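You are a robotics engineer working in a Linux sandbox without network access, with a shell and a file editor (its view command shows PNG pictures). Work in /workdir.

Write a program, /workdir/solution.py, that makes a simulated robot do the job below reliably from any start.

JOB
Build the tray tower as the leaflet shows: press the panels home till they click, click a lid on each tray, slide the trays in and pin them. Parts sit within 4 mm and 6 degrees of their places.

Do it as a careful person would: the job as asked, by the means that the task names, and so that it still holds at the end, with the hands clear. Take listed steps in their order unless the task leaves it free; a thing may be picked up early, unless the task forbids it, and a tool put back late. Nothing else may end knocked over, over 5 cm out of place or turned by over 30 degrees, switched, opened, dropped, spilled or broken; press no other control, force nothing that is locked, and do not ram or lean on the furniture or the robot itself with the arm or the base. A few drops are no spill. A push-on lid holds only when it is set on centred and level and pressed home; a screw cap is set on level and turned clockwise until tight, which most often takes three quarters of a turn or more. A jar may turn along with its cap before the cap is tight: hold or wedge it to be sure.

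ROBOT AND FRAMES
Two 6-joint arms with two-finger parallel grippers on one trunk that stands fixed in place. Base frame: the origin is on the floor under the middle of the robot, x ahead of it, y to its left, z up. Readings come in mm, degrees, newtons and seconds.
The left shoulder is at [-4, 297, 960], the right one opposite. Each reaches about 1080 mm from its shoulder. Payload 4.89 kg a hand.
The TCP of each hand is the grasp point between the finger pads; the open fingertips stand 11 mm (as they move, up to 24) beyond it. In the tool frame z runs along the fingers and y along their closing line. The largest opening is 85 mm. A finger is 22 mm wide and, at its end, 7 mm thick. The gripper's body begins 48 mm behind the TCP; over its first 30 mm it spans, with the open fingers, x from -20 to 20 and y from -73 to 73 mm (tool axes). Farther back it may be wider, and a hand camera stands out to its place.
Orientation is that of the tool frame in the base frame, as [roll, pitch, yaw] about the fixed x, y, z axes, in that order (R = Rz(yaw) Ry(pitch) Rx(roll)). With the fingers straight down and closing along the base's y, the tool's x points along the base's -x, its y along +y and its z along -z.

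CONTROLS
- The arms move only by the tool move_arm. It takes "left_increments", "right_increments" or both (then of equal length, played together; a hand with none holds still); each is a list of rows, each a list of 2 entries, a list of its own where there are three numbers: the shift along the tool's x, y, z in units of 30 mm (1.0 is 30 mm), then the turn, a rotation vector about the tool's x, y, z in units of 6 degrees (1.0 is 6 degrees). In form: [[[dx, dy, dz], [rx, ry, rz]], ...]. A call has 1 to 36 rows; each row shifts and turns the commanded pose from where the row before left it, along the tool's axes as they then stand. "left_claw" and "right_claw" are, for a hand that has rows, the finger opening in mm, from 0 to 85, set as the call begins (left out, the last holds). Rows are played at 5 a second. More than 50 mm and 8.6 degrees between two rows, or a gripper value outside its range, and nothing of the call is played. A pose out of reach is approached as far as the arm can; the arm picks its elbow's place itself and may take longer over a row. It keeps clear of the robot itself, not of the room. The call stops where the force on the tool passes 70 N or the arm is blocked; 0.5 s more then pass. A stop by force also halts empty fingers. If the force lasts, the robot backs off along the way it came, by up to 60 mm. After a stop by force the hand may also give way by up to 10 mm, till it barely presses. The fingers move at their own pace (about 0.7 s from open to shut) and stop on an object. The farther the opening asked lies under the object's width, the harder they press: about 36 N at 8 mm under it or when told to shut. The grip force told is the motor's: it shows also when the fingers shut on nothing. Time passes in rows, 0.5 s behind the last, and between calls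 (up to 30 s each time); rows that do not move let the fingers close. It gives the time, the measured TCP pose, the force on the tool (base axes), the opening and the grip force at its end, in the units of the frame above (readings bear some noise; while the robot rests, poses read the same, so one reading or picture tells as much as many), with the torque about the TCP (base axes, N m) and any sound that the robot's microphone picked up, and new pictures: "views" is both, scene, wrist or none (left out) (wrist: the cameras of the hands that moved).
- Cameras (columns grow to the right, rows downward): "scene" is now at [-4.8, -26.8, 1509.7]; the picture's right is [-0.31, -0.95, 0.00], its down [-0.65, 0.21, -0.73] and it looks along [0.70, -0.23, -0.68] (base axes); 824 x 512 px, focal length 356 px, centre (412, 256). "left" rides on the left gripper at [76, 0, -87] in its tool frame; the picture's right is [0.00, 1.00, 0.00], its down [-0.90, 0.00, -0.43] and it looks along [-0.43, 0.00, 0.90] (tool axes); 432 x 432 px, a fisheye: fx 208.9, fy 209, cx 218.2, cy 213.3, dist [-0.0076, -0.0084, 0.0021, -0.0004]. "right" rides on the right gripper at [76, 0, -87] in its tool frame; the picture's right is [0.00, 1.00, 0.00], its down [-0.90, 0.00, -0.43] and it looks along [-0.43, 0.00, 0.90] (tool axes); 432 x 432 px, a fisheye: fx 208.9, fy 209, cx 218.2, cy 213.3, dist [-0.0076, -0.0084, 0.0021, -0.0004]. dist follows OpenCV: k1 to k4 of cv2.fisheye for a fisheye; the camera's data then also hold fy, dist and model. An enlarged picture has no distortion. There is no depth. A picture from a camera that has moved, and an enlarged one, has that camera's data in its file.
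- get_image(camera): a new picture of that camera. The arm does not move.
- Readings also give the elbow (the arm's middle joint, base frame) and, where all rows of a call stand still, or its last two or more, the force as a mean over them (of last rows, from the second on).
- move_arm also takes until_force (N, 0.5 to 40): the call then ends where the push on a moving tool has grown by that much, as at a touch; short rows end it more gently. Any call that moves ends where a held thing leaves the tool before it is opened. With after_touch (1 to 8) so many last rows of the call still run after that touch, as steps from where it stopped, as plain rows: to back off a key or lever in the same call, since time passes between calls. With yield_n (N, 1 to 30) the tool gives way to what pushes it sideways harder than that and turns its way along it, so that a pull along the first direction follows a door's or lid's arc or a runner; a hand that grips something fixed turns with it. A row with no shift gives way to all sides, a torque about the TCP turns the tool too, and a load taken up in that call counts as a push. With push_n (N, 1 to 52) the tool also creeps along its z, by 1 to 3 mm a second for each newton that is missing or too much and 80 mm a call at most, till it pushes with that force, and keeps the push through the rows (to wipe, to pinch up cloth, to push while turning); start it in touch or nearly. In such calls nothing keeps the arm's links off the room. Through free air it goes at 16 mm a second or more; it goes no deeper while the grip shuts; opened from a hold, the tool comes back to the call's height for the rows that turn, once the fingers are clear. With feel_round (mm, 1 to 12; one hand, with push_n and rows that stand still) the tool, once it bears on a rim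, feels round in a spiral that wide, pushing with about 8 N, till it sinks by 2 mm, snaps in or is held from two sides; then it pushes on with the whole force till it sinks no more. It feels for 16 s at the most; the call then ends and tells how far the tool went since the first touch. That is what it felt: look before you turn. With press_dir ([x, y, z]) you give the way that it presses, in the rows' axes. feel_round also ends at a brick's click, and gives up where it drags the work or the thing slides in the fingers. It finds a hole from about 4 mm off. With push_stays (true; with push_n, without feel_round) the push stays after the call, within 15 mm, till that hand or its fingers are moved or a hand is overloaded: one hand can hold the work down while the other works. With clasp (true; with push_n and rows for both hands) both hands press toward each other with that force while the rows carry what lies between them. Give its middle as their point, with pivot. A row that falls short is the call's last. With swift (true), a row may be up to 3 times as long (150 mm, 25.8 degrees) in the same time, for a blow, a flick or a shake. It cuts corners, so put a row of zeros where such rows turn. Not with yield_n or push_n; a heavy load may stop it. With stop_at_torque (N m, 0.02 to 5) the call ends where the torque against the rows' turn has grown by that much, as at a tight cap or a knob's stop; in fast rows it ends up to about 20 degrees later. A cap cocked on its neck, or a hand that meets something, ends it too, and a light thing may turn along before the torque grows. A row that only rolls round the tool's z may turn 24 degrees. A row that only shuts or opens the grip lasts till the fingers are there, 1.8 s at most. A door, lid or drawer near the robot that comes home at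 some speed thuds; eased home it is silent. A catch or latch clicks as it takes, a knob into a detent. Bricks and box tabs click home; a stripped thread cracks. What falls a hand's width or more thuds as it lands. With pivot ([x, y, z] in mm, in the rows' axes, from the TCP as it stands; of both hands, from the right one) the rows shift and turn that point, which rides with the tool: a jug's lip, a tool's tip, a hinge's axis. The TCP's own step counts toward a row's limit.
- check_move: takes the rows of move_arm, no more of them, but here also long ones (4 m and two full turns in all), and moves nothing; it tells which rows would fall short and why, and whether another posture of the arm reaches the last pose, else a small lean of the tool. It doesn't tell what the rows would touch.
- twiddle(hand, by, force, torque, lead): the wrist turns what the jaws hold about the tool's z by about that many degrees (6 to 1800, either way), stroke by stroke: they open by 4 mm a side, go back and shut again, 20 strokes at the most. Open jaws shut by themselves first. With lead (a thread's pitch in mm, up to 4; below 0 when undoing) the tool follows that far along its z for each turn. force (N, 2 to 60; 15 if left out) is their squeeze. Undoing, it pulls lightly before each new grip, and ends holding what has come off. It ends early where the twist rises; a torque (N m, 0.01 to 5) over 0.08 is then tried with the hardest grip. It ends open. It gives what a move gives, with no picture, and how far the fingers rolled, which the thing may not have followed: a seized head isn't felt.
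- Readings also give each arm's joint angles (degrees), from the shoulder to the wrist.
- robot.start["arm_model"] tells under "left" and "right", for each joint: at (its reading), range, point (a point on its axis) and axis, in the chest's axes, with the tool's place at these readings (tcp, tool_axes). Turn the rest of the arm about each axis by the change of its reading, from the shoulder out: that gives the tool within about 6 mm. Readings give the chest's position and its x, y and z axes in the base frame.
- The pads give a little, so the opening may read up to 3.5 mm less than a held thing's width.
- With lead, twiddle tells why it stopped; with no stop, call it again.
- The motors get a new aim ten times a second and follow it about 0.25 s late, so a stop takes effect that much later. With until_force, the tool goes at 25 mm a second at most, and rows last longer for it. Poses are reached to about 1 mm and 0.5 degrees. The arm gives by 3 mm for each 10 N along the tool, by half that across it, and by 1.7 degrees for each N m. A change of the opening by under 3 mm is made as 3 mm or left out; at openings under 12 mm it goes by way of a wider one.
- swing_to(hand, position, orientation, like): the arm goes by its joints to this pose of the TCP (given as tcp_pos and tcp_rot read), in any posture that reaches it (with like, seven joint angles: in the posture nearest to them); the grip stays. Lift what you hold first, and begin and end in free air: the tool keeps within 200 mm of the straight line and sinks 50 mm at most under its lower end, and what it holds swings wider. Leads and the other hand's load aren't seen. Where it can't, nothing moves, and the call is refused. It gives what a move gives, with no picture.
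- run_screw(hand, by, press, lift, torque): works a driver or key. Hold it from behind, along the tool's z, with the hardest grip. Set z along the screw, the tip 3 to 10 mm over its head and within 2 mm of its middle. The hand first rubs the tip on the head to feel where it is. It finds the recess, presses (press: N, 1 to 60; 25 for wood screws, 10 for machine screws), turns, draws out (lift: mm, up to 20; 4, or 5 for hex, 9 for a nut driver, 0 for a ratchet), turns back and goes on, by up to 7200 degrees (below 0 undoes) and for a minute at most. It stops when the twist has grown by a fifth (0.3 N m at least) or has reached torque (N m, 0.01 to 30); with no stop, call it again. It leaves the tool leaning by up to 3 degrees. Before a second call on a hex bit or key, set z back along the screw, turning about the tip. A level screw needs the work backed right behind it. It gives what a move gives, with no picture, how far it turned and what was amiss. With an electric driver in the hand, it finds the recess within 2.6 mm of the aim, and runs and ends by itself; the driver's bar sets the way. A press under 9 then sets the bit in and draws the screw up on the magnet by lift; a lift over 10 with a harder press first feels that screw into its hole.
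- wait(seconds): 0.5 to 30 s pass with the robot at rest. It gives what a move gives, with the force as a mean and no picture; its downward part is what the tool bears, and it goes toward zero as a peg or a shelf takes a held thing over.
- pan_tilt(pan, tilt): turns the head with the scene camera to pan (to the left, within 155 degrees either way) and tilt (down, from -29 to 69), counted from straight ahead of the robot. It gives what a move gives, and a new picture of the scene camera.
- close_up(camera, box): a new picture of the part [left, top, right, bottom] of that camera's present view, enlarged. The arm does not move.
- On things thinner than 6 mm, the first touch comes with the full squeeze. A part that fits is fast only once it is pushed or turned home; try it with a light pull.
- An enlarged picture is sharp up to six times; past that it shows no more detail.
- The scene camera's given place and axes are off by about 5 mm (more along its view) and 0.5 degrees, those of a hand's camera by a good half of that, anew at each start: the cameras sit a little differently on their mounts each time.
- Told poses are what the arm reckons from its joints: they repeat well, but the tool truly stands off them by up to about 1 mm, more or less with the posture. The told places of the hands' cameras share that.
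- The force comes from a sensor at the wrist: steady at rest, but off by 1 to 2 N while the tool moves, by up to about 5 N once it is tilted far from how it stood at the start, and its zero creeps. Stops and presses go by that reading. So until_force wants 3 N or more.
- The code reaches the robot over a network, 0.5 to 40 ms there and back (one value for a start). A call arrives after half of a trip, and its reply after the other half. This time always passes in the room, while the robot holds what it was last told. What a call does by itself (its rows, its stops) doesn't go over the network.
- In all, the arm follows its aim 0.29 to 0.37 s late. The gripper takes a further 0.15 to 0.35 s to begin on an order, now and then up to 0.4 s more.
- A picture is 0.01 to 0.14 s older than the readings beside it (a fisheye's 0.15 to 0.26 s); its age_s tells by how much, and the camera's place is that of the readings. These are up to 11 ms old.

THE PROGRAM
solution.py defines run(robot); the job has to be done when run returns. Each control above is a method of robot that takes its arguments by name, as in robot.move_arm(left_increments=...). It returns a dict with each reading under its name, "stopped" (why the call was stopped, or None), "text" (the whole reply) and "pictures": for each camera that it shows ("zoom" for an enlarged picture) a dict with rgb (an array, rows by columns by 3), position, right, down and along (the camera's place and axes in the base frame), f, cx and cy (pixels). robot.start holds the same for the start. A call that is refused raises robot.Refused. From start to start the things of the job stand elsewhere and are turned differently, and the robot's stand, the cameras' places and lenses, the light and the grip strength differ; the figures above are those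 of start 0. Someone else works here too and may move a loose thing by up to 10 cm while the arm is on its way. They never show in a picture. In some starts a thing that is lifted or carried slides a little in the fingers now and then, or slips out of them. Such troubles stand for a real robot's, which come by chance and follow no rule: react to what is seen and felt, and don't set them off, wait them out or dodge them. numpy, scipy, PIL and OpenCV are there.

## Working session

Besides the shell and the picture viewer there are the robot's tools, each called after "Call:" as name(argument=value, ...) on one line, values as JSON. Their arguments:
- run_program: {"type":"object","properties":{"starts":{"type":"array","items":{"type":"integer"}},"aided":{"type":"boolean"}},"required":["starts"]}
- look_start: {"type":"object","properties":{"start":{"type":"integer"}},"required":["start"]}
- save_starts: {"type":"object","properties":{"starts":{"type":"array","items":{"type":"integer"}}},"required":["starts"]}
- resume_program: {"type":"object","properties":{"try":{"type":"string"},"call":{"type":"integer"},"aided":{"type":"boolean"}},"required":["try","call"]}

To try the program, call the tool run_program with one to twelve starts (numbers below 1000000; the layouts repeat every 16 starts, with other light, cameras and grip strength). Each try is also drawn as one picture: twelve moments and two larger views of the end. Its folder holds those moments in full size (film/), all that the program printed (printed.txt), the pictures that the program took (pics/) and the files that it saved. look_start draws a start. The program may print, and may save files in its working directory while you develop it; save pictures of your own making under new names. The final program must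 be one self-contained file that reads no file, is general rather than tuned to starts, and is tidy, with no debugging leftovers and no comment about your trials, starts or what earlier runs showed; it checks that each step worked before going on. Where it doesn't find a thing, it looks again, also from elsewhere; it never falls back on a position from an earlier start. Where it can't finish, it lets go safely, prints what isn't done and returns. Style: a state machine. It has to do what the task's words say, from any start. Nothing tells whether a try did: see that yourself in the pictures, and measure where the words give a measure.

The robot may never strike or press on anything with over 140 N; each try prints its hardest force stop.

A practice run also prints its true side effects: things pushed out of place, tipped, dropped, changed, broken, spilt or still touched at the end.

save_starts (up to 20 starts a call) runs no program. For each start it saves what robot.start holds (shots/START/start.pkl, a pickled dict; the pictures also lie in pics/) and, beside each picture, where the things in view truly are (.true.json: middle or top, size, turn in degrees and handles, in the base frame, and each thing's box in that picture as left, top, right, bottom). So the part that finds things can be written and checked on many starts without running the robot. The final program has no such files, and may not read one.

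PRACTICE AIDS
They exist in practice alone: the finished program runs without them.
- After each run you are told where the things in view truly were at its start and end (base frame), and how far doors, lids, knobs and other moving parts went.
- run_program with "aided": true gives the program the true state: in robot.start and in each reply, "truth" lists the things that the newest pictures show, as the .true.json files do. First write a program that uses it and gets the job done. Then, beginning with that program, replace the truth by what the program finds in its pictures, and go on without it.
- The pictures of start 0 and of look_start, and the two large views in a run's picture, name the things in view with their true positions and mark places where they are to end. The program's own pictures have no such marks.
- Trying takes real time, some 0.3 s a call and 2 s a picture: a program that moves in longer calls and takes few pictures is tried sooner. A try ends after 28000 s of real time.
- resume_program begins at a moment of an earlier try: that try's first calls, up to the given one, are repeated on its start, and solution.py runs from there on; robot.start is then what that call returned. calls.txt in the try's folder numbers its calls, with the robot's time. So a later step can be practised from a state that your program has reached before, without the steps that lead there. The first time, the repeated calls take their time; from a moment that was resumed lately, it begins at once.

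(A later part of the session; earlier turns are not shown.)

```bash
cd /workdir; cat src/f_motion.py
```

```text
# ---------------------------------------------------------------- what is where, and moving among it

class Setback(Exception):
    """A step did not go as planned."""


class NoWay(Setback):
    """A hand has no clear way to a pose; it has not moved."""


class Thing:
    """A part. It stands by itself, or rides on its parent: another part or a hand."""

    def __init__(self, name, kind=None):
        self.name, self.kind = name, kind or name
        self.shape = SHAPES[self.kind]
        self.parent, self.offset, self.children = None, None, []
        self.doubt = 0.0     # how far its place may be off
        self.last = None     # where it stood before it went missing
        self.fitted = False  # it has been checked in its final seat

    @property
    def place(self):
        return self.offset if self.parent is None else self.parent.place @ self.offset

    @property
    def root(self):
        return self.parent.root if isinstance(self.parent, Thing) else self

    @property
    def known(self):
        return self.root.offset is not None

    def put(self, offset, parent=None):
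        if isinstance(self.parent, Thing):
            self.parent.children.remove(self)
        self.parent, self.offset = parent, None if offset is None else squared(offset)
        if isinstance(parent, Thing):
            parent.children.append(self)

    def go_missing(self):
        self.last = levelled(self.place)
        self.put(None)

    @contextmanager
    def imagined(self, offset, parent=None):
        before = self.offset, self.parent
        self.put(offset, parent)
        try:
            yield
        finally:
            self.put(*before)

    def family(self):
        return [self] + [thing for child in self.children for thing in child.family()]

    def members(self):
        """The shapes of this part and of all that rides on it, with their poses in its frame."""
        return [(self.shape, EYE)] + [(shape, child.offset @ offset)
                                      for child in self.children for shape, offset in child.members()]

    def wire(self):
        return np.vstack([apply(offset, shape.wire) for shape, offset in self.members()])

    def boxes(self, grow=0.0):
        return placed_boxes(self.shape, self.place.tobytes(), grow)


@lru_cache(maxsize=500)
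def placed_boxes(shape, place, grow):
    return [box.placed(np.frombuffer(place).reshape(4, 4), grow) for box in shape.boxes]


class Room:
    """The table with the wall at its right edge, and the things on it."""

    def __init__(self, things):
        self.table = Thing("table")
        self.things = things
        self.bumps = []   # tool poses at which a travelling hand met something

    def standing(self):
        """The things that stand on the table by themselves."""
        return [thing for thing in self.things if thing.parent is None and thing.known]

    def missing(self):
        return [thing for thing in self.things if thing.parent is None and not thing.known]

    def boxes(self, without=(), grow=0.0):
        return [box for thing in self.things if thing.known and thing not in without for box in thing.boxes(grow)]

    def keep_out(self):
        """The next table and the back of this one; all of it, as long as something tall has not been found."""
        depth, width = TABLE_SIZE
        zones = [Box((0, depth), (width + 15, 2 * width), (-20, 150)), Box((depth - 40, depth), (0, 2 * width), (0, 900))]
        missing = {thing.kind for thing in self.missing()}
        if missing & {"rack", "block", "base"}:
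            zones.append(Box((0, depth), (0, width), (-20, 185)))
        if "leaflet" in missing:
            zones.append(Box((430, depth), (150, width), (0, 280)))
        return [zone.placed(self.table.place) for zone in zones]

    def margins(self, hand, tools, gap, load=None, ignore=(), beside=(), zones=True):
        """For each tool pose, the room to spare before the arm, the hand or its load meets a limit.

        load is a thing with its pose in the tool frame. Things in ignore count for nothing; those in beside
        are worked on: the pads and the load may touch them, and the rest of the hand may come close.
        """
        tools = np.asarray(tools)
        joints, spare, balls = hand.arm.solve(tools)
        low, high = hand.arm.limits.T
        centres, radii = balls[..., :3], balls[0, :, 3]
        to_table = inv(self.table.place)
        on_table = apply(to_table, centres)
        margins = [3 * np.minimum(joints - low - 4, high - joints - 4).min(axis=1), spare - 7,
                   3 * (62 - np.abs(joints[:, 4] - 90)),
                   (on_table[..., 1] - radii - 7 - self.table.doubt).min(axis=1),
                   (on_table[..., 2] - radii - 12).min(axis=1),
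                   (np.hypot(centres[..., 0], centres[..., 1]) - radii - 130).min(axis=1)]
        if np.min(margins) < -25:
            return np.min(margins, axis=0)

        points, slack = gripper_points(round(gap))
        touching = slack < 2
        if load:
            wire = apply(load[1], load[0].wire())
            points, slack = np.vstack([points, wire]), np.r_[slack, np.full(len(wire), 1.5)]
            touching = np.r_[touching, np.ones(len(wire), bool)]
            ignore = list(ignore) + load[0].family()
        points = points @ tools[:, :3, :3].transpose(0, 2, 1) + tools[:, None, :3, 3]
        on_table = apply(to_table, points)
        wall = on_table[..., 1] - self.table.doubt
        margins += [np.where(touching, 4 * wall, wall - 8).min(axis=1),
                    np.where(touching, 10 * on_table[..., 2] + 35, 4 * (on_table[..., 2] - slack)).min(axis=1)]

        other = hand.other.resting_balls()
        margins += [[ball_gap(some, other, radii) - 30 for some in centres],
                    [min(ball_gap(some[::7], other) - 30, ball_gap(some[::7], own[:24]) - 12)
                     for some, own in zip(points, balls)]]

        things = [thing for thing in self.things if thing.known and thing not in ignore]
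        worked_on = Boxes(box for thing in things if thing in beside for box in thing.boxes())
        rest = Boxes([box for thing in things if thing not in beside for box in thing.boxes(thing.root.doubt)]
                     + (self.keep_out() if zones else []))
        margins += [rest.clearance(centres, radii + 12), worked_on.clearance(centres, radii + 12),
                    rest.clearance(points, slack), 4 * worked_on.clearance(points[:, ~touching], slack[~touching], 8)]
        return np.min(margins, axis=0)

    def margin(self, *args, **options):
        return self.margins(*args, **options).min()

    def route(self, hand, start, goal, gap, load):
        """Tool poses from start to goal, clear of everything; None if there is no way."""
        ends = [self.margin(hand, [end], gap, load) for end in (start, goal)]
        if ends[1] < -3:
            return None

        def attempt(stops):
            path = [start]
            for stop in stops:
                leg = glide(hand.arm, path[-1], stop)
                if leg is None:
                    return None
                path += leg
            places = np.array(path)[:, :3, 3]
            if any(np.linalg.norm(place - bump[:3, 3]) < min(40, np.linalg.norm(place - places[0]))
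                   for bump in self.bumps for place in places):
                return None
            needed = np.minimum(12, np.min([end - 1.5 + 0.1 * np.linalg.norm(places - tool[:3, 3], axis=1)
                                            for end, tool in zip(ends, (start, goal))], axis=0))
            for some in (slice(2, None, 5), slice(None)):
                if len(path[some]) and np.any(self.margins(hand, path[some], gap, load) < needed[some]):
                    return None
            return path

        def raised(tool, height, back=0.0):
            toward = unit((hand.foot - tool[:3, 3]) * (1, 1, 0))
            return shift(*(back * toward + (0, 0, max(height - tool[2, 3], 0)))) @ tool

        def ways():
            yield [goal]
            top = max(start[2, 3], goal[2, 3])
            for back, rise in itertools.product((0, 50), (0, 25, 50, 80, 120, 170, 230)):
                yield [raised(start, top + rise, back), raised(goal, top + rise, back), goal]
            chance = np.random.default_rng(0)
            for _ in range(150):
                height = top + chance.uniform(0, 220)
                middle = (start[:3, 3] + goal[:3, 3]) / 2 + chance.uniform(-160, 160, 3)
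                via = shift(middle[0], middle[1], height) @ pointing(chance.uniform(-180, 180), chance.uniform(-15, 15))
                yield [raised(start, chance.uniform(start[2, 3], height), chance.choice((0, 40))), via,
                       raised(goal, chance.uniform(goal[2, 3], height), chance.choice((0, 40))), goal]

        return next(filter(None, map(attempt, ways())), None)


def ball_gap(points, balls, radii=0.0):
    """The least distance between balls round the points and other balls (x, y, z, radius)."""
    return ((cdist(points, balls[:, :3]) - balls[:, 3]).min(axis=1) - radii).min()


@lru_cache(maxsize=None)
def gripper_points(gap):
    """Points on the gripper, and the distance that each is to keep from things."""
    wires = [box.wire(8 if i < 2 else 16) for i, box in enumerate(gripper_boxes(gap))]
    return np.vstack(wires), np.hstack([np.full(len(wire), 1.5 if i < 2 else 4.0) for i, wire in enumerate(wires)])


def line(start, goal, step):
    """Evenly spaced poses on the straight way, without the start."""
    spin = Rotation.from_matrix(start[:3, :3].T @ goal[:3, :3]).as_rotvec(degrees=True)
    way = goal[:3, 3] - start[:3, 3]
    count = int(max(1, np.ceil(max(np.linalg.norm(way) / step, np.linalg.norm(spin) / min(step, 7)))))
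    return [shift(*(way * share)) @ start @ from_twist(np.r_[0, 0, 0, spin * share])
            for share in np.arange(1, count + 1) / count]


def glide(arm, start, goal):
    """Poses on the straight way that ease in and out, rolling the way round that the wrist allows."""
    axis = np.cross(start[:3, 2], goal[:3, 2])
    swing = unit(axis) * np.degrees(np.arctan2(np.linalg.norm(axis), start[:3, 2] @ goal[:3, 2]))
    roll = heading(inv(from_twist(np.r_[0, 0, 0, swing]) @ start) @ goal)
    way = goal[:3, 3] - start[:3, 3]
    if max(np.linalg.norm(way), abs(roll), np.linalg.norm(swing)) < 0.01:
        return []
    for total in (roll, roll - np.copysign(360, roll)):
        count = 1 + int(1.4 * max(np.linalg.norm(way) / 44, np.hypot(total, np.linalg.norm(swing)) / 8)) + 1
        time = np.arange(1, count + 1) / count
        path = [pose(from_twist(np.r_[0, 0, 0, swing * share])[:3, :3] @ start[:3, :3], start[:3, 3] + way * share)
                @ turn("z", total * share) for share in time - 0.45 * np.sin(2 * np.pi * time) / (2 * np.pi)]
        if np.abs(np.diff(arm.solve(np.array([start] + path))[0][:, 5])).max() < 90:
            return path
    return None


class Hand:
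    """One arm with its gripper and camera."""

    def __init__(self, name, link, room):
        self.name, self.link, self.room = name, link, room
        start = link.robot.start
        self.arm = Arm(start["arm_model"][name], np.array(start["chest position"]))
        self.foot = self.arm.foot * self.arm.mirror
        self.lens = Picture(start["pictures"][name])
        self.correction = EYE
        self.calibrated = False
        self.aim = self.place
        self.rest, self.rest_balls = None, None
        self.other = None
        self.load = None

    @property
    def place(self):
        reading = self.link.reading
        return pose(Rotation.from_euler("xyz", reading[self.name + "_tcp_rot"], degrees=True).as_matrix(),
                    reading[self.name + "_tcp_pos"])

    @property
    def gap(self):
        return float(np.clip(self.link.reading[self.name + "_finger_gap"], 0, OPEN))

    @property
    def force(self):
        return np.array(self.link.reading[self.name + "_ft_force"])

    def carrying(self):
        return self.load and (self.load, self.load.offset)

    def balls(self, tool):
        body = [np.r_[apply(tool, centre), radius] for centre, radius in
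                (((0, 0, -10), 62), ((0, 0, -70), 78), ((80, 0, -100), 30))]
        return np.vstack([self.arm.solve(tool)[2], body])

    def resting_balls(self):
        """The room that this arm takes up while the other one works."""
        return self.balls(self.place) if self.rest is None else self.rest_balls

    def rests_at(self, tool):
        self.rest, self.rest_balls = tool, self.balls(tool)

    def play(self, path, gap=None, still=1, free=True, **options):
        """Runs through the poses. Returns why the robot stopped, or None. free: the tool touches nothing."""
        path = list(path)
        path += [path[-1] if path else self.aim] * still
        if gap is not None:
            options[self.name + "_claw"] = float(np.clip(gap, 0, OPEN))
        stopped = None
        while path and not stopped:
            rows = []
            for tool in path[:36]:
                twist = to_twist(inv(self.aim) @ tool)
                rows.append([(twist[:3] / 30).tolist(), (twist[3:] / 6).tolist()])
                self.aim = tool
            path = path[36:]
            stopped = self.link.call("move_arm", **{self.name + "_increments": rows}, **options)["stopped"]
        distance, angle = difference(self.aim, self.place)
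        if stopped or "push_n" in options or (free and (distance > 3 or angle > 1.2)):
            self.aim = self.place
        elif free:
            self.aim = self.aim @ from_twist(0.25 * to_twist(inv(self.aim) @ self.place))
        return stopped

    def slide_by(self, way, step=5.0, **options):
        """Shifts the tool in a straight line, maybe in touch with something."""
        return self.play(line(self.aim, shift(*way) @ self.aim, step), free=False, **options)

    def settle(self, goal, point):
        """Creeps up on the goal until the point, given in the tool frame, is where it belongs."""
        self.play(line(self.aim, goal, 5))
        for _ in range(4):
            miss = apply(goal, point) - apply(self.place, point)
            if np.linalg.norm(miss[:2]) < 0.25:
                return
            self.play([shift(*(0.8 * miss)) @ self.aim], free=False)

    def travel(self, goal, gap=None):
        """Goes to the goal round everything that is known."""
        for _ in range(2):
            path = self.room.route(self, self.aim, goal, self.gap if gap is None else max(gap, self.gap), self.carrying())
            if path is None:
                raise NoWay(f"the {self.name} hand finds no clear way")
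            stopped = self.play(path[1:], gap)
            if stopped:
                if not self.load or self.gap > 1:
                    self.room.bumps.append(self.place)
                raise Setback(f"the {self.name} hand was stopped on its way: {stopped}")
            distance, angle = difference(goal, self.place)
            if distance < 3 and angle < 1.5:
                return
        raise Setback(f"the {self.name} hand does not get to its goal")

    def rise(self, height):
        """Goes straight up until the hand and its load are this high over the table, if the arm reaches."""
        lowest = min([self.aim[2, 3] - 25] + ([apply(self.load.place, self.load.wire())[:, 2].min()] if self.load else []))
        if lowest < TABLE_HEIGHT + height:
            path = line(self.aim, shift(z=TABLE_HEIGHT + height - lowest) @ self.aim, 15)
            margins = [self.room.margin(self, [tool], self.gap, ignore=self.room.things, zones=False) for tool in path]
            self.play(tool for tool, margin in itertools.takewhile(lambda pair: pair[1] > min(0, margins[0] - 2),
                                                                   zip(path, margins)))

    def face(self, point, views, bearing=None):
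        """Goes to the first of the views of the point that it can reach: (yaw, pitch, distance) of the camera.

        The yaw counts from the bearing, or else from the line between the shoulder and the point.
        """
        if bearing is None:
            bearing = np.degrees(np.arctan2(point[1] - self.foot[1], point[0] - self.foot[0]))
        for yaw, pitch, distance in views:
            tool = pointing(bearing + yaw, pitch - 10.5)
            sight = tool @ CAMERA @ turn("x", 15)
            tool = shift(*(point - distance * sight[:3, 2] - sight[:3, 3])) @ tool
            if self.room.margin(self, [tool], self.gap, self.carrying()) > 10:
                with suppress(NoWay):
                    self.travel(tool)
                    return True
        return False

    def picture(self, points=None):
        """The whole picture of this hand's camera, or an enlarged one of the points."""
        self.lens.frame = self.place @ CAMERA @ self.correction
        boxes = [box.placed(self.place, 1.5) for box in gripper_boxes(self.gap)[:-1]]
        return Picture(self.link.picture(self.name, self.lens, points), self.correction, boxes,
                       self.other.resting_balls())


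class Link:
    """The calls to the robot, with its latest readings and the clicks that it has heard."""

    def __init__(self, robot):
        self.robot = robot
        self.reading = dict(robot.start)
        self.clicks = 0

    def call(self, control, **arguments):
        try:
            reply = getattr(self.robot, control)(**arguments)
        except self.robot.Refused as refusal:
            raise Setback(f"{control} was refused: {refusal}") from refusal
        self.reading.update(reply)
        self.clicks += sum(text.count("snap") + text.count("click")
                           for text in reply["text"].splitlines() if text.startswith("heard"))
        return reply

    def picture(self, camera, view, points):
        if points is None:
            return self.call("get_image", camera=camera)["pictures"][camera]
        pixels = view.project(points)
        size = np.array(view.rgb.shape[1::-1])
        reach = size if view.bend is None else 0.85 * view.focal
        low = np.maximum(np.maximum(pixels.min(axis=0) - 5, view.middle - reach), 0)
        high = np.minimum(np.minimum(pixels.max(axis=0) + 5, view.middle + reach), size - 1)
        if np.any(high - low < 12):
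            raise Setback(f"the {camera} camera does not face what it is to look at")
        return self.call("close_up", camera=camera, box=np.r_[low, high].astype(int).tolist())["pictures"]["zoom"]
```

```bash
cd /workdir; cat src/g_plan.py src/h_eyes.py
```

```text
# ---------------------------------------------------------------- choosing grasps and places

class State(Enum):
    SURVEY = auto()
    SEARCH = auto()
    PLAN = auto()
    PICK = auto()
    CARRY = auto()
    PRESS = auto()
    SLIDE = auto()
    THREAD = auto()
    LAY = auto()
    RELEASE = auto()
    CHECK = auto()
    RECOVER = auto()
    FINISH = auto()
    DONE = auto()


HOVER = 55.0        # the height over a grasp from which the hand looks, and to which it lifts
AMPLE = 14.0        # more room than this makes a move no better
LEANS = (0, 10, -10, 20, -20, 30, -30, 40, -40)
TRAY_ENTRY = -100.0
TRAY_WAY_OUT = (0, -30, 35)
LONGEST_SEARCH = 45.0   # seconds spent on looking for a free spot
FACING = -90.0      # on the table, the heading of a tray or the tower whose front is toward the robot

Grasp = namedtuple("Grasp", "tool lean width opening cost askew")
Move = namedtuple("Move", "thing seat hand grasp")


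def grasps_at(spot, yaws, width, opening, cost=0.0, leans=LEANS, askew=False):
    """Tool poses in a part's frame that pinch it at the spot, with the pads' lowest corner at the spot's height."""
    def tool(yaw, lean):
        tips = shift(np.clip(0.24 * lean, -7, 7), 0, 11 * abs(np.sin(np.radians(lean))))
        return shift(*spot) @ turn("z", yaw) @ tips @ pointing(0, lean) @ shift(z=-fingertip(width))

    return [Grasp(tool(yaw, lean), lean, width, opening, cost + max(0.1 * lean, -0.15 * lean), askew)
            for yaw in yaws for lean in leans]


def knob_grasps(height, width, length):
    """Pinches of an oblong knob. Those askew may turn the part; they only serve to fetch it from a corner."""
    spot = (0, 0, height)
    return (grasps_at(spot, ACROSS, width, width + 17) + grasps_at(spot, LENGTHWISE, length, length + 17, 2)
            + grasps_at(spot, (70, 110, -70, -110), width, width + 26, 9, LEANS[3:], askew=True)
            + grasps_at(spot, (20, 160, -20, -160), length, length + 17, 11, LEANS[3:], askew=True))


ACROSS, LENGTHWISE = (90, -90), (0, 180)
GRASPS = {
    **dict.fromkeys(PANELS, grasps_at((0, 0, PANEL_HEIGHT - 22), ACROSS, 6, 24, 0, (0, 10, 20, 30, 40))
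                    + grasps_at((0, 0, PANEL_HEIGHT - 22), ACROSS, 6, 24, 4, (-10, -20, -30, -40))),
    "top": knob_grasps(TOP_PLATE + 3, 14, 44),
    "lid": knob_grasps(LID_PLATE + 1.3, 12, 36),
    "pin": grasps_at((0, 0, PIN_LENGTH - PIN_HEAD + 2), range(0, 360, 30), 18, 38),
}
TRAY_GRASPS = (grasps_at((0, -65, 2), ACROSS, 26, 40, 1, LEANS + (15, 25, 35))
               + grasps_at((0, 0, 3), ACROSS, 54, 68) + grasps_at((0, 25, 3), ACROSS, 54, 68, 1))
OPEN_TRAY_GRASPS = (grasps_at((0, -57.5, 4.5), LENGTHWISE, 33, 48, 2) + grasps_at((0, 42.5, 4.5), LENGTHWISE, 3, 20, 6)
                    + grasps_at((25.5, 0, 4.5), ACROSS, 3, 20, 6) + grasps_at((-25.5, 0, 4.5), ACROSS, 3, 20, 6))


def grasps_of(thing):
    """The ways to hold a part. A closed tray can be lifted by its lid, and the base by its top or else by a panel."""
    handles = ([child for child in thing.children if child.kind in ("lid", "top")]
               or [child for child in thing.children if child.kind in PANELS])
    riders = [grasp._replace(tool=child.offset @ grasp.tool, cost=grasp.cost + 1)
              for child in handles for grasp in GRASPS[child.kind] if not grasp.askew]
    if thing.kind in TRAYS:
        return TRAY_GRASPS + (riders or OPEN_TRAY_GRASPS)
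    return GRASPS.get(thing.kind, riders)


def in_tower(thing):
    return thing.kind in TRAYS and isinstance(thing.parent, Thing)


def approach(thing):
    """The shift from which a hand comes to a thing: from above, but from the front to a tray in the tower."""
    return thing.parent.place[:3, :3] @ TRAY_WAY_OUT if in_tower(thing) else HOVER * UP


def lift(thing):
    """The shift that takes a thing clear of what it rests in."""
    return thing.parent.place[:3, :3] @ (0, TRAY_ENTRY - 12, 2) if in_tower(thing) else HOVER * UP


class Seat:
    """Where a part is to go: a pose on its parent (None: on the table), and the shifts that lead there."""

    def __init__(self, parent, offset, lead_in, action, way_out=(0, 0, HOVER)):
        self.parent, self.offset, self.lead_in, self.action, self.way_out = parent, offset, lead_in, action, way_out

    @property
    def frame(self):
        return EYE if self.parent is None else self.parent.place

    def place(self, off=(0, 0, 0)):
        return self.frame @ shift(*off) @ self.offset

    def neighbours(self):
        return self.parent.root.family() if self.parent else []


def table_seat(place):
    return Seat(None, place, [(0, 0, 35)], State.LAY)


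def lid_seats(tray):
    return [Seat(tray, ON_TRAY @ turn("z", yaw), [(0, 0, 45), (0, 0, 9)], State.PRESS) for yaw in (0, 180)]


def tower_seats(base, kind):
    offset = IN_TOWER[kind]
    if kind in TRAYS:
        return [Seat(base, offset, [(0, TRAY_ENTRY - 12, 45), (0, TRAY_ENTRY, 3)], State.SLIDE, TRAY_WAY_OUT)]
    if kind == "pin":
        return [Seat(base, offset @ turn("z", yaw), [(0, 0, 140)], State.THREAD, (0, -10, HOVER))
                for yaw in range(0, 360, 30)]
    if kind == "top":
        return [Seat(base, offset, [(0, 0, 45), (0, 0, 13)], State.PRESS)]
    if kind == "back":
        return [Seat(base, offset, [(0, 0, 45), (0, 0, 17)], State.PRESS)]
    return [Seat(base, offset, [(0, -16, 45), (0, -3, 17)], State.PRESS)]


class Planner:
    """Chooses the next part to move, the hand, the grasp and the seat."""

    def __init__(self, room, parts, hands):
        self.room, self.parts, self.hands = room, parts, hands
        self.base = parts["base"]
        self.favourite = None
        self.failures = Counter()
        self.seat_margins = {}   # those worked out for the move that is being chosen

    def note_failure(self, move):
        self.failures[move.thing, move.hand, move.grasp.tool.tobytes()] += 1

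    def forget_failure(self, move):
        self.failures[move.thing, move.hand, move.grasp.tool.tobytes()] -= 1

    def pick_margin(self, hand, thing, grasp):
        tools = [shift(*way) @ thing.place @ grasp.tool for way in np.linspace(0, approach(thing), 4)]
        return self.room.margin(hand, tools, grasp.opening, ignore=[thing], beside=thing.root.family())

    def seat_margin(self, hand, thing, grasp, seat):
        stops = list(seat.lead_in) + [np.array(seat.lead_in[-1]) / 2, (0, 0, 0)]
        margin = self.room.margin(hand, [seat.place(off) @ grasp.tool for off in stops], grasp.width,
                                  (thing, inv(grasp.tool)), beside=seat.neighbours())
        if margin < 0:
            return margin
        leaving = [seat.place(off) @ grasp.tool for off in ((0, 0, 0), seat.way_out)]
        return min(margin, self.room.margin(hand, leaving, grasp.width + 10, ignore=thing.family(),
                                            beside=seat.neighbours()))

    def known_seat_margin(self, hand, thing, grasp, seat):
        scene = tuple(other.offset.tobytes() for other in self.room.standing() if other is not thing)
        key = hand, thing, grasp.tool.tobytes(), seat.offset.tobytes(), scene
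        if key not in self.seat_margins:
            self.seat_margins[key] = self.seat_margin(hand, thing, grasp, seat)
        return self.seat_margins[key]

    def holds(self, thing, action, steepest=90):
        """Each hand and grasp with its cost, the cheapest first. Pressing is best done upright."""
        options = [(grasp.cost + 0.004 * grasp.lean ** 2 * (action is State.PRESS) + 3 * (hand is not self.favourite)
                    + 2 * (not hand.calibrated) + 4 * self.failures[thing, hand, grasp.tool.tobytes()], hand, grasp)
                   for hand in self.hands for grasp in grasps_of(thing)
                   if action is not State.PRESS or (abs(grasp.lean) <= steepest and not grasp.askew)]
        return sorted(options, key=lambda option: option[0])

    def has_way(self, move):
        thing, seat, hand, grasp = move
        over, before = shift(*lift(thing)) @ thing.place @ grasp.tool, seat.place(seat.lead_in[0]) @ grasp.tool
        return self.room.route(hand, over, before, grasp.width, (thing, inv(grasp.tool))) is not None

    def direct(self, things, seats, least, steepest=90):
        """The best move that takes one of the things straight to one of the seats, or None."""
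        best, best_mark = None, -np.inf
        options = [hold + (thing,) for thing in things for hold in self.holds(thing, seats[0].action, steepest)]
        for cost, hand, grasp, thing in sorted(options, key=lambda option: option[0]):
            for seat in seats:
                needed = max(least, best_mark + cost + 0.01)
                if needed > AMPLE:
                    return best
                margin = min(self.known_seat_margin(hand, thing, grasp, seat), AMPLE)
                if margin >= needed:
                    margin = min(margin, self.pick_margin(hand, thing, grasp))
                    if margin >= needed and self.has_way(Move(thing, seat, hand, grasp)):
                        best, best_mark = Move(thing, seat, hand, grasp), margin - cost
        return best

    def can_seat(self, thing, seats, least, steepest=90):
        """Whether some hand could put the thing into one of the seats, were it holding it."""
        return any(self.known_seat_margin(hand, thing, grasp, seat) >= least
                   for _, hand, grasp in self.holds(thing, seats[0].action, steepest) for seat in seats)

    def can_pick(self, things, least):
        return any(self.pick_margin(hand, thing, grasp) >= least
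                   for thing in things for _, hand, grasp in self.holds(thing, State.LAY))

    def free_spots(self, thing, best_yaw):
        """Poses on the table that keep clear of its edges and of all other things, the nearest first."""
        table = self.room.table.place
        x, y, _ = apply(inv(table), thing.place[:3, 3])
        spacing, clearance = (20, 8) if thing is self.base else (40, 16)
        steps = spacing * np.arange(-16, 17)
        spots = sorted(itertools.product(steps, steps, range(-180, 180, 30)),
                       key=lambda spot: np.hypot(*spot[:2]) + abs(spot[2]))
        others = self.room.boxes(thing.family())
        solids, centres = Boxes(others), np.array([[box.frame[:3, 3] for box in others]])
        for dx, dy, yaw in spots:
            spot = flat(x + dx, y + dy, 0, best_yaw + yaw)
            points = apply(spot, thing.shape.wire)
            if points[:, :2].min() < 20 or points[:, 0].max() > 480 or points[:, 1].max() > TABLE_SIZE[1] - 20:
                continue
            own = Boxes(box.placed(table @ spot) for box in thing.shape.boxes)
            if solids.clearance(apply(table, points)[None])[0] > clearance and own.clearance(centres)[0] > 0:
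                yield table @ spot

    def relocation(self, thing, least, suits):
        """A move to a free spot on the table at which suits() holds, or None."""
        holds = [(self.pick_margin(hand, thing, grasp), cost, hand, grasp)
                 for cost, hand, grasp in self.holds(thing, State.LAY)]
        holds = sorted((hold for hold in holds if hold[0] >= least), key=lambda hold: hold[1] - min(hold[0], AMPLE))
        deadline = time.process_time() + LONGEST_SEARCH
        for place in itertools.islice(self.free_spots(thing, FACING), 800 if holds else 0):
            if time.process_time() > deadline:
                break
            seat = table_seat(place)
            move = next((Move(thing, seat, hand, grasp) for _, _, hand, grasp in holds[:10]
                         if self.seat_margin(hand, thing, grasp, seat) >= least + 2), None)
            if move:
                with thing.imagined(place):
                    good = suits()
                if good and self.has_way(move):
                    return move
        return None

    def stands_well(self, thing, least):
        """Whether a tray can go straight into the tower, or the tower can take all that is still out."""
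        if thing.kind in TRAYS:
            return self.direct([thing], tower_seats(self.base, thing.kind), least) is not None
        return thing is not self.base or not self.parts["top"].fitted or all(
            self.can_seat(self.parts[name], tower_seats(self.base, name), least)
            for name in TRAYS + ("pin",) if not self.parts[name].fitted)

    def clearings(self, things, least):
        """Moves that take a neighbour out of the way of the hand that is to pick up one of the things."""
        for other in self.room.standing():
            if other not in things and grasps_of(other):
                with other.imagined(shift(z=-TABLE_HEIGHT)):
                    helps = self.can_pick(things, least + 4)
                if helps:
                    yield self.relocation(other, least, lambda: self.can_pick(things, least + 4)
                                          and self.stands_well(other, least + 2))

    def options(self, things, seats, least):
        """Moves toward getting one of the things into one of the seats, the plainest first; None for each that fails."""
        host, roomy = seats[0].parent, least + 2
        if not self.stands_well(self.base, least):
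            yield self.relocation(self.base, least, lambda: self.stands_well(self.base, least + 6))
        yield self.direct(things, seats, least, steepest=30 if least else 90)
        if not self.can_pick(things, least):
            yield from self.clearings(things, least)
        elif things[0].parent is not None:
            yield self.relocation(host, least, lambda: self.direct(things, seats, roomy, steepest=20))
        elif self.can_seat(things[0], seats, roomy, steepest=20):
            for thing in things:
                yield self.relocation(thing, least, lambda: self.direct([thing], seats, roomy, steepest=20))
        else:
            if not self.can_pick([host], least):
                yield from self.clearings([host], least)
            yield self.relocation(host, least, lambda: self.can_seat(things[0], seats, least + 6, steepest=20)
                                  and self.stands_well(host, roomy))

    def put_away(self, move):
        """A seat for the held thing that is no step forward: its holder, or a free spot on the table."""
        thing, _, hand, grasp = move
        grasp = grasp._replace(tool=inv(thing.offset))
        if thing.kind == "pin":
            seats = [Seat(self.parts["block"], IN_HOLDER["pin"] @ turn("z", yaw), [(0, 0, 70), (0, 0, 47)], State.LAY)
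                     for yaw in range(0, 360, 30)]
        elif thing.kind in PANELS:
            seats = [Seat(self.parts["rack"], IN_HOLDER[thing.kind], [(0, 0, 45), (0, 0, 17)], State.LAY)]
        else:
            seats = map(table_seat, self.free_spots(thing, heading(inv(self.room.table.place) @ thing.place)))
        return next((seat for seat in itertools.islice(seats, 200)
                     if (seat.parent is None or seat.parent.known) and self.seat_margin(hand, thing, grasp, seat) >= 0), None)

    def next_move(self, name):
        """The next move toward fitting the named part, or None if there is none."""
        part, self.seat_margins = self.parts[name], {}
        things, seats = [part], tower_seats(self.base, name)
        if name in TRAYS and not part.children:
            things, seats = [thing for thing in self.room.standing() if thing.kind == "lid"], lid_seats(part)
        return next((move for least in (4, 0) for move in self.options(things, seats, least) if move), None)


# ---------------------------------------------------------------- keeping track of things

SURE = 0.6           # the share of a part's edges that has to show where it is expected
EXACT = 1.5          # the doubt that a close look leaves at the most
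HAND_DOUBT = 6.0
SCENE_DOUBT = 20.0
OVERVIEWS = [(yaw, pitch, distance) for distance in (340, 420) for pitch in (10, 25, 40, 55)
             for yaw in (0, 35, -35, 80, -80)]
CALIBRATION_VIEWS = ((0, 15), (0, 42), (80, 28), (-80, 28), (40, 20), (-40, 20), (120, 15), (-120, 15))
FRONT_VIEWS = list(itertools.product((0, 25, -25, 60, -60), (18, 30, 42), (300, 350, 400)))


class Sight(Enum):
    THERE = auto()
    DOUBTFUL = auto()
    GONE = auto()
    HIDDEN = auto()


def verdict(fit):
    if fit.silhouette < 20:
        return Sight.HIDDEN
    return Sight.THERE if fit.match > SURE else Sight.DOUBTFUL if fit.match > 0.42 else Sight.GONE


class Eyes:
    """Finds the things with the three cameras and keeps their places up to date."""

    def __init__(self, link, room, parts, hands):
        self.link, self.room, self.hands = link, room, hands
        self.base = parts["base"]
        self.scene_lens = Picture(link.robot.start["pictures"]["scene"])
        self.looks = Counter()   # by hand and spot

    def scene_picture(self, data):
        boxes = [box.placed(hand.place, 8) for hand in self.hands for box in gripper_boxes(hand.gap)]
        balls = np.vstack([hand.arm.solve(hand.place)[2] + (0, 0, 0, 8) for hand in self.hands])
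        return Picture(data, EYE, boxes, balls)

    def work_area(self):
        """Points that span the part of the table that the arms can reach."""
        return apply(self.room.table.place, list(itertools.product(
            np.linspace(0, 560, 8), np.linspace(0, TABLE_SIZE[1], 10), (0, 130))))

    def find_table(self, data):
        self.scene_lens = picture = self.scene_picture(data)
        ahead = picture.frame[:3, 2]
        place, score = find_table([picture], np.degrees(np.arctan2(ahead[1], ahead[0])) + 15)
        fit = Fit(self.room.table.members(), place, picture, (16, 16, 4, 0.2, 0.2, 2))
        debug("table", score, fit.quality)
        if score < 0.6 or fit.quality < 0.35:
            raise Setback("the table is not in view")
        self.room.table.put(levelled(fit.place))
        self.room.table.doubt = SCENE_DOUBT

    def scan_scene(self):
        leaflet = apply(self.room.table.place, [(640, 250, 280), (640, 750, 280)])
        data = self.link.picture("scene", self.scene_lens, np.vstack([self.work_area(), leaflet]))
        for thing in self.room.missing():
            self.find(thing, self.scene_picture(data), SCENE_DOUBT)

    def find(self, thing, picture, doubt):
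        """Looks for the thing all over the table."""
        finder = Finder(picture, self.room.table.place, self.room.boxes(thing.family(), 2))
        place = finder.find(thing.members(), thing.last, swing=35 if thing.kind == "leaflet" else 180)
        debug("find", thing.name, None if place is None else (place[:2, 3], heading(place)))
        if place is not None:
            thing.put(place)
            thing.doubt = doubt

    def fit(self, thing, picture, play):
        return Fit(thing.members(), levelled(thing.place), picture, play, self.room.boxes(thing.family(), 1))

    def locate(self, thing, picture, reach=10.0, refine=True):
        """Measures a thing near where it is thought to stand. Keeps a result that is clearly new or, to refine, exact."""
        reach += thing.doubt
        fit = self.fit(thing, picture, (reach, reach, 1.5, 0.1, 0.1, 2 + reach / 3))
        debug("locate", thing.name, to_twist(inv(thing.place) @ fit.place)[[0, 1, 2, 5]], fit.quality, fit.agreement, fit.silhouette, fit.spread[[0, 1, 5]], fit=fit)
        doubt = 3 * fit.spread[:2].max()
        moved = difference(thing.place, fit.place)[0] > doubt + thing.doubt + 2.5
        if verdict(fit) is Sight.THERE and (moved or (refine and doubt < max(thing.doubt, EXACT))):
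            thing.put(fit.place)
            thing.doubt = doubt if doubt > EXACT else 0.0
        return verdict(fit)

    def see_load(self, hand, picture):
        """Measures how the held thing sits in the fingers. It counts as having slid only where that shows clearly."""
        load = hand.load

        def attempt(slide, tilt, play):
            start = hand.place @ shift(z=slide) @ turn("y", tilt) @ load.offset
            return Fit(load.members(), start, picture, play, frame=hand.place)

        fit = firm = attempt(0, 0, (1.5, 0.7, 1.5, 0.4, 1, 0.4))
        if firm.match < 0.8:
            others = [attempt(slide, tilt, (5, 0.7, 6, 0.4, 8, 0.4)) for slide in (0, 11, -11) for tilt in (0, 13, -13)]
            fit = max((other for other in others if other.match > max(0.8, firm.match + 0.15) and other.count > 0.7 * firm.count),
                      key=lambda other: other.match, default=firm)
        debug("load", load.name, "firm" if fit is firm else "slid", to_twist(inv(hand.place) @ fit.place @ inv(load.offset)), firm.match, fit.quality, fit.agreement, fit.silhouette, fit.count, fit=fit, held=(hand.place, load.offset))
        if verdict(fit) is Sight.THERE:
            load.put(inv(hand.place) @ fit.place, hand)
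        return verdict(fit)

    def see_tray(self, tray, picture):
        """Measures how far a tray has gone into the tower."""
        fit = Fit(tray.members(), tray.place, picture, (1, 14, 0.5, 0.1, 0.3, 1), self.room.boxes(tray.family(), 0.5))
        debug("tray", tray.name, to_twist(inv(tray.place) @ fit.place), fit.quality, fit.agreement, fit.count, fit.spread[:3], fit=fit)
        if fit.count > 20 and fit.agreement > 0.5:
            tray.put(tray.offset @ shift(y=to_twist(inv(tray.place) @ fit.place)[1]), tray.parent)

    def tower_picture(self, hand):
        """A picture of the tower from above its front, where nothing in the hand hides it."""
        if not hand.face(apply(self.base.place, (0, -50, 30)), FRONT_VIEWS, heading(self.base.place) + 90):
            raise Setback(f"the {hand.name} camera gets no view of the tower's front")
        return hand.picture(apply(self.base.place, self.base.wire()))

    def tower_gives_way(self, hand):
        """Whether the tower shows farther back than it stood, as when a tray pushes it along."""
        base = self.base
        picture, blockers = hand.picture(apply(base.place, base.wire())), self.room.boxes(base.family(), 1)
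        stays, gone = (Fit(base.members(), base.place @ shift(y=back), picture, (2, play, 0.5, 0.1, 0.1, 2), blockers)
                       for back, play in ((0, 4), (20, 12)))
        debug("midway", "base", to_twist(inv(base.place) @ stays.place), stays.match, stays.count, to_twist(inv(base.place) @ gone.place)[1], gone.match, gone.count, fit=stays)
        return gone.match > stays.match + 0.12 and gone.count > 50

    def look_over(self, hand, point):
        """Checks all that the hand's camera shows round a point, from a new side each time, and finds what is missing."""
        spot = hand.name, round(point[0] / 120), round(point[1] / 120)
        first = 3 * self.looks[spot] % len(OVERVIEWS)
        self.looks[spot] += 1
        if not hand.face(np.r_[point[:2], TABLE_HEIGHT], OVERVIEWS[first:] + OVERVIEWS[:first]):
            return
        picture = hand.picture()
        for thing in self.room.standing() + [self.room.table] if hand.calibrated else ():
            if thing.kind in ("leaflet", "table"):
                if thing.doubt:
                    self.locate(thing, picture, 0)
            elif picture.scale(thing.place[:3, 3]) > 0.38 and self.locate(thing, picture) is Sight.GONE:
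                thing.go_missing()
        for thing in self.room.missing():
            self.find(thing, picture, HAND_DOUBT)

    def calibrate(self, hand):
        """Works out how the hand's camera sits on its mount, from views of the base from all sides."""
        base, sights = self.base, []
        for yaw, pitch in CALIBRATION_VIEWS:
            middle = apply(base.place, (0, 0, BASE_HEIGHT))
            views = [(yaw, pitch + more, distance) for distance in (250, 320) for more in (0, 12, -12)]
            if len(sights) < 5 and hand.face(middle, views):
                picture = hand.picture(apply(base.place, base.wire()))
                sight, play = unit(middle - picture.eye), (base.doubt + 8, base.doubt + 8, 5, 1, 1, 5)
                fit = max((Fit(base.members(), shift(*(depth * sight)) @ base.place, picture, play,
                               self.room.boxes(base.family(), 1)) for depth in (0, 7, -7)), key=lambda fit: fit.match)
                debug("cal", yaw, pitch, fit.quality, fit.agreement, fit.count, fit=fit)
                if verdict(fit) is Sight.THERE and fit.match > 0.8:
                    sights.append((picture.told, inv(picture.told) @ fit.place @ shift(z=BASE_HEIGHT)))
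                    base.put(levelled(fit.place))
                    base.doubt = HAND_DOUBT
        if len(sights) < 3:
            base.go_missing()
            raise Setback(f"the {hand.name} camera has too few views of the base")

        def misfit(values):
            seen = base.place @ flat(*values[6:]) @ shift(z=BASE_HEIGHT)
            misses = [to_twist(inv(seen) @ camera @ from_twist(values[:6]) @ sight) / (0.3, 0.3, 0.3, 0.15, 0.15, 0.1)
                      for camera, sight in sights]
            return np.r_[np.ravel(misses), values[:6] / (3, 3, 3, 0.3, 0.3, 0.3), values[8]]

        solution = least_squares(misfit, np.zeros(10))
        debug("calibrated", hand.name, solution.x, np.abs(solution.fun).max())
        if np.abs(solution.fun).max() > 6:
            raise Setback(f"the {hand.name} camera's views of the base do not agree")
        hand.correction, hand.calibrated = from_twist(solution.x[:6]), True
        base.put(base.place @ flat(*solution.x[6:]))
        base.doubt = 0.0
```

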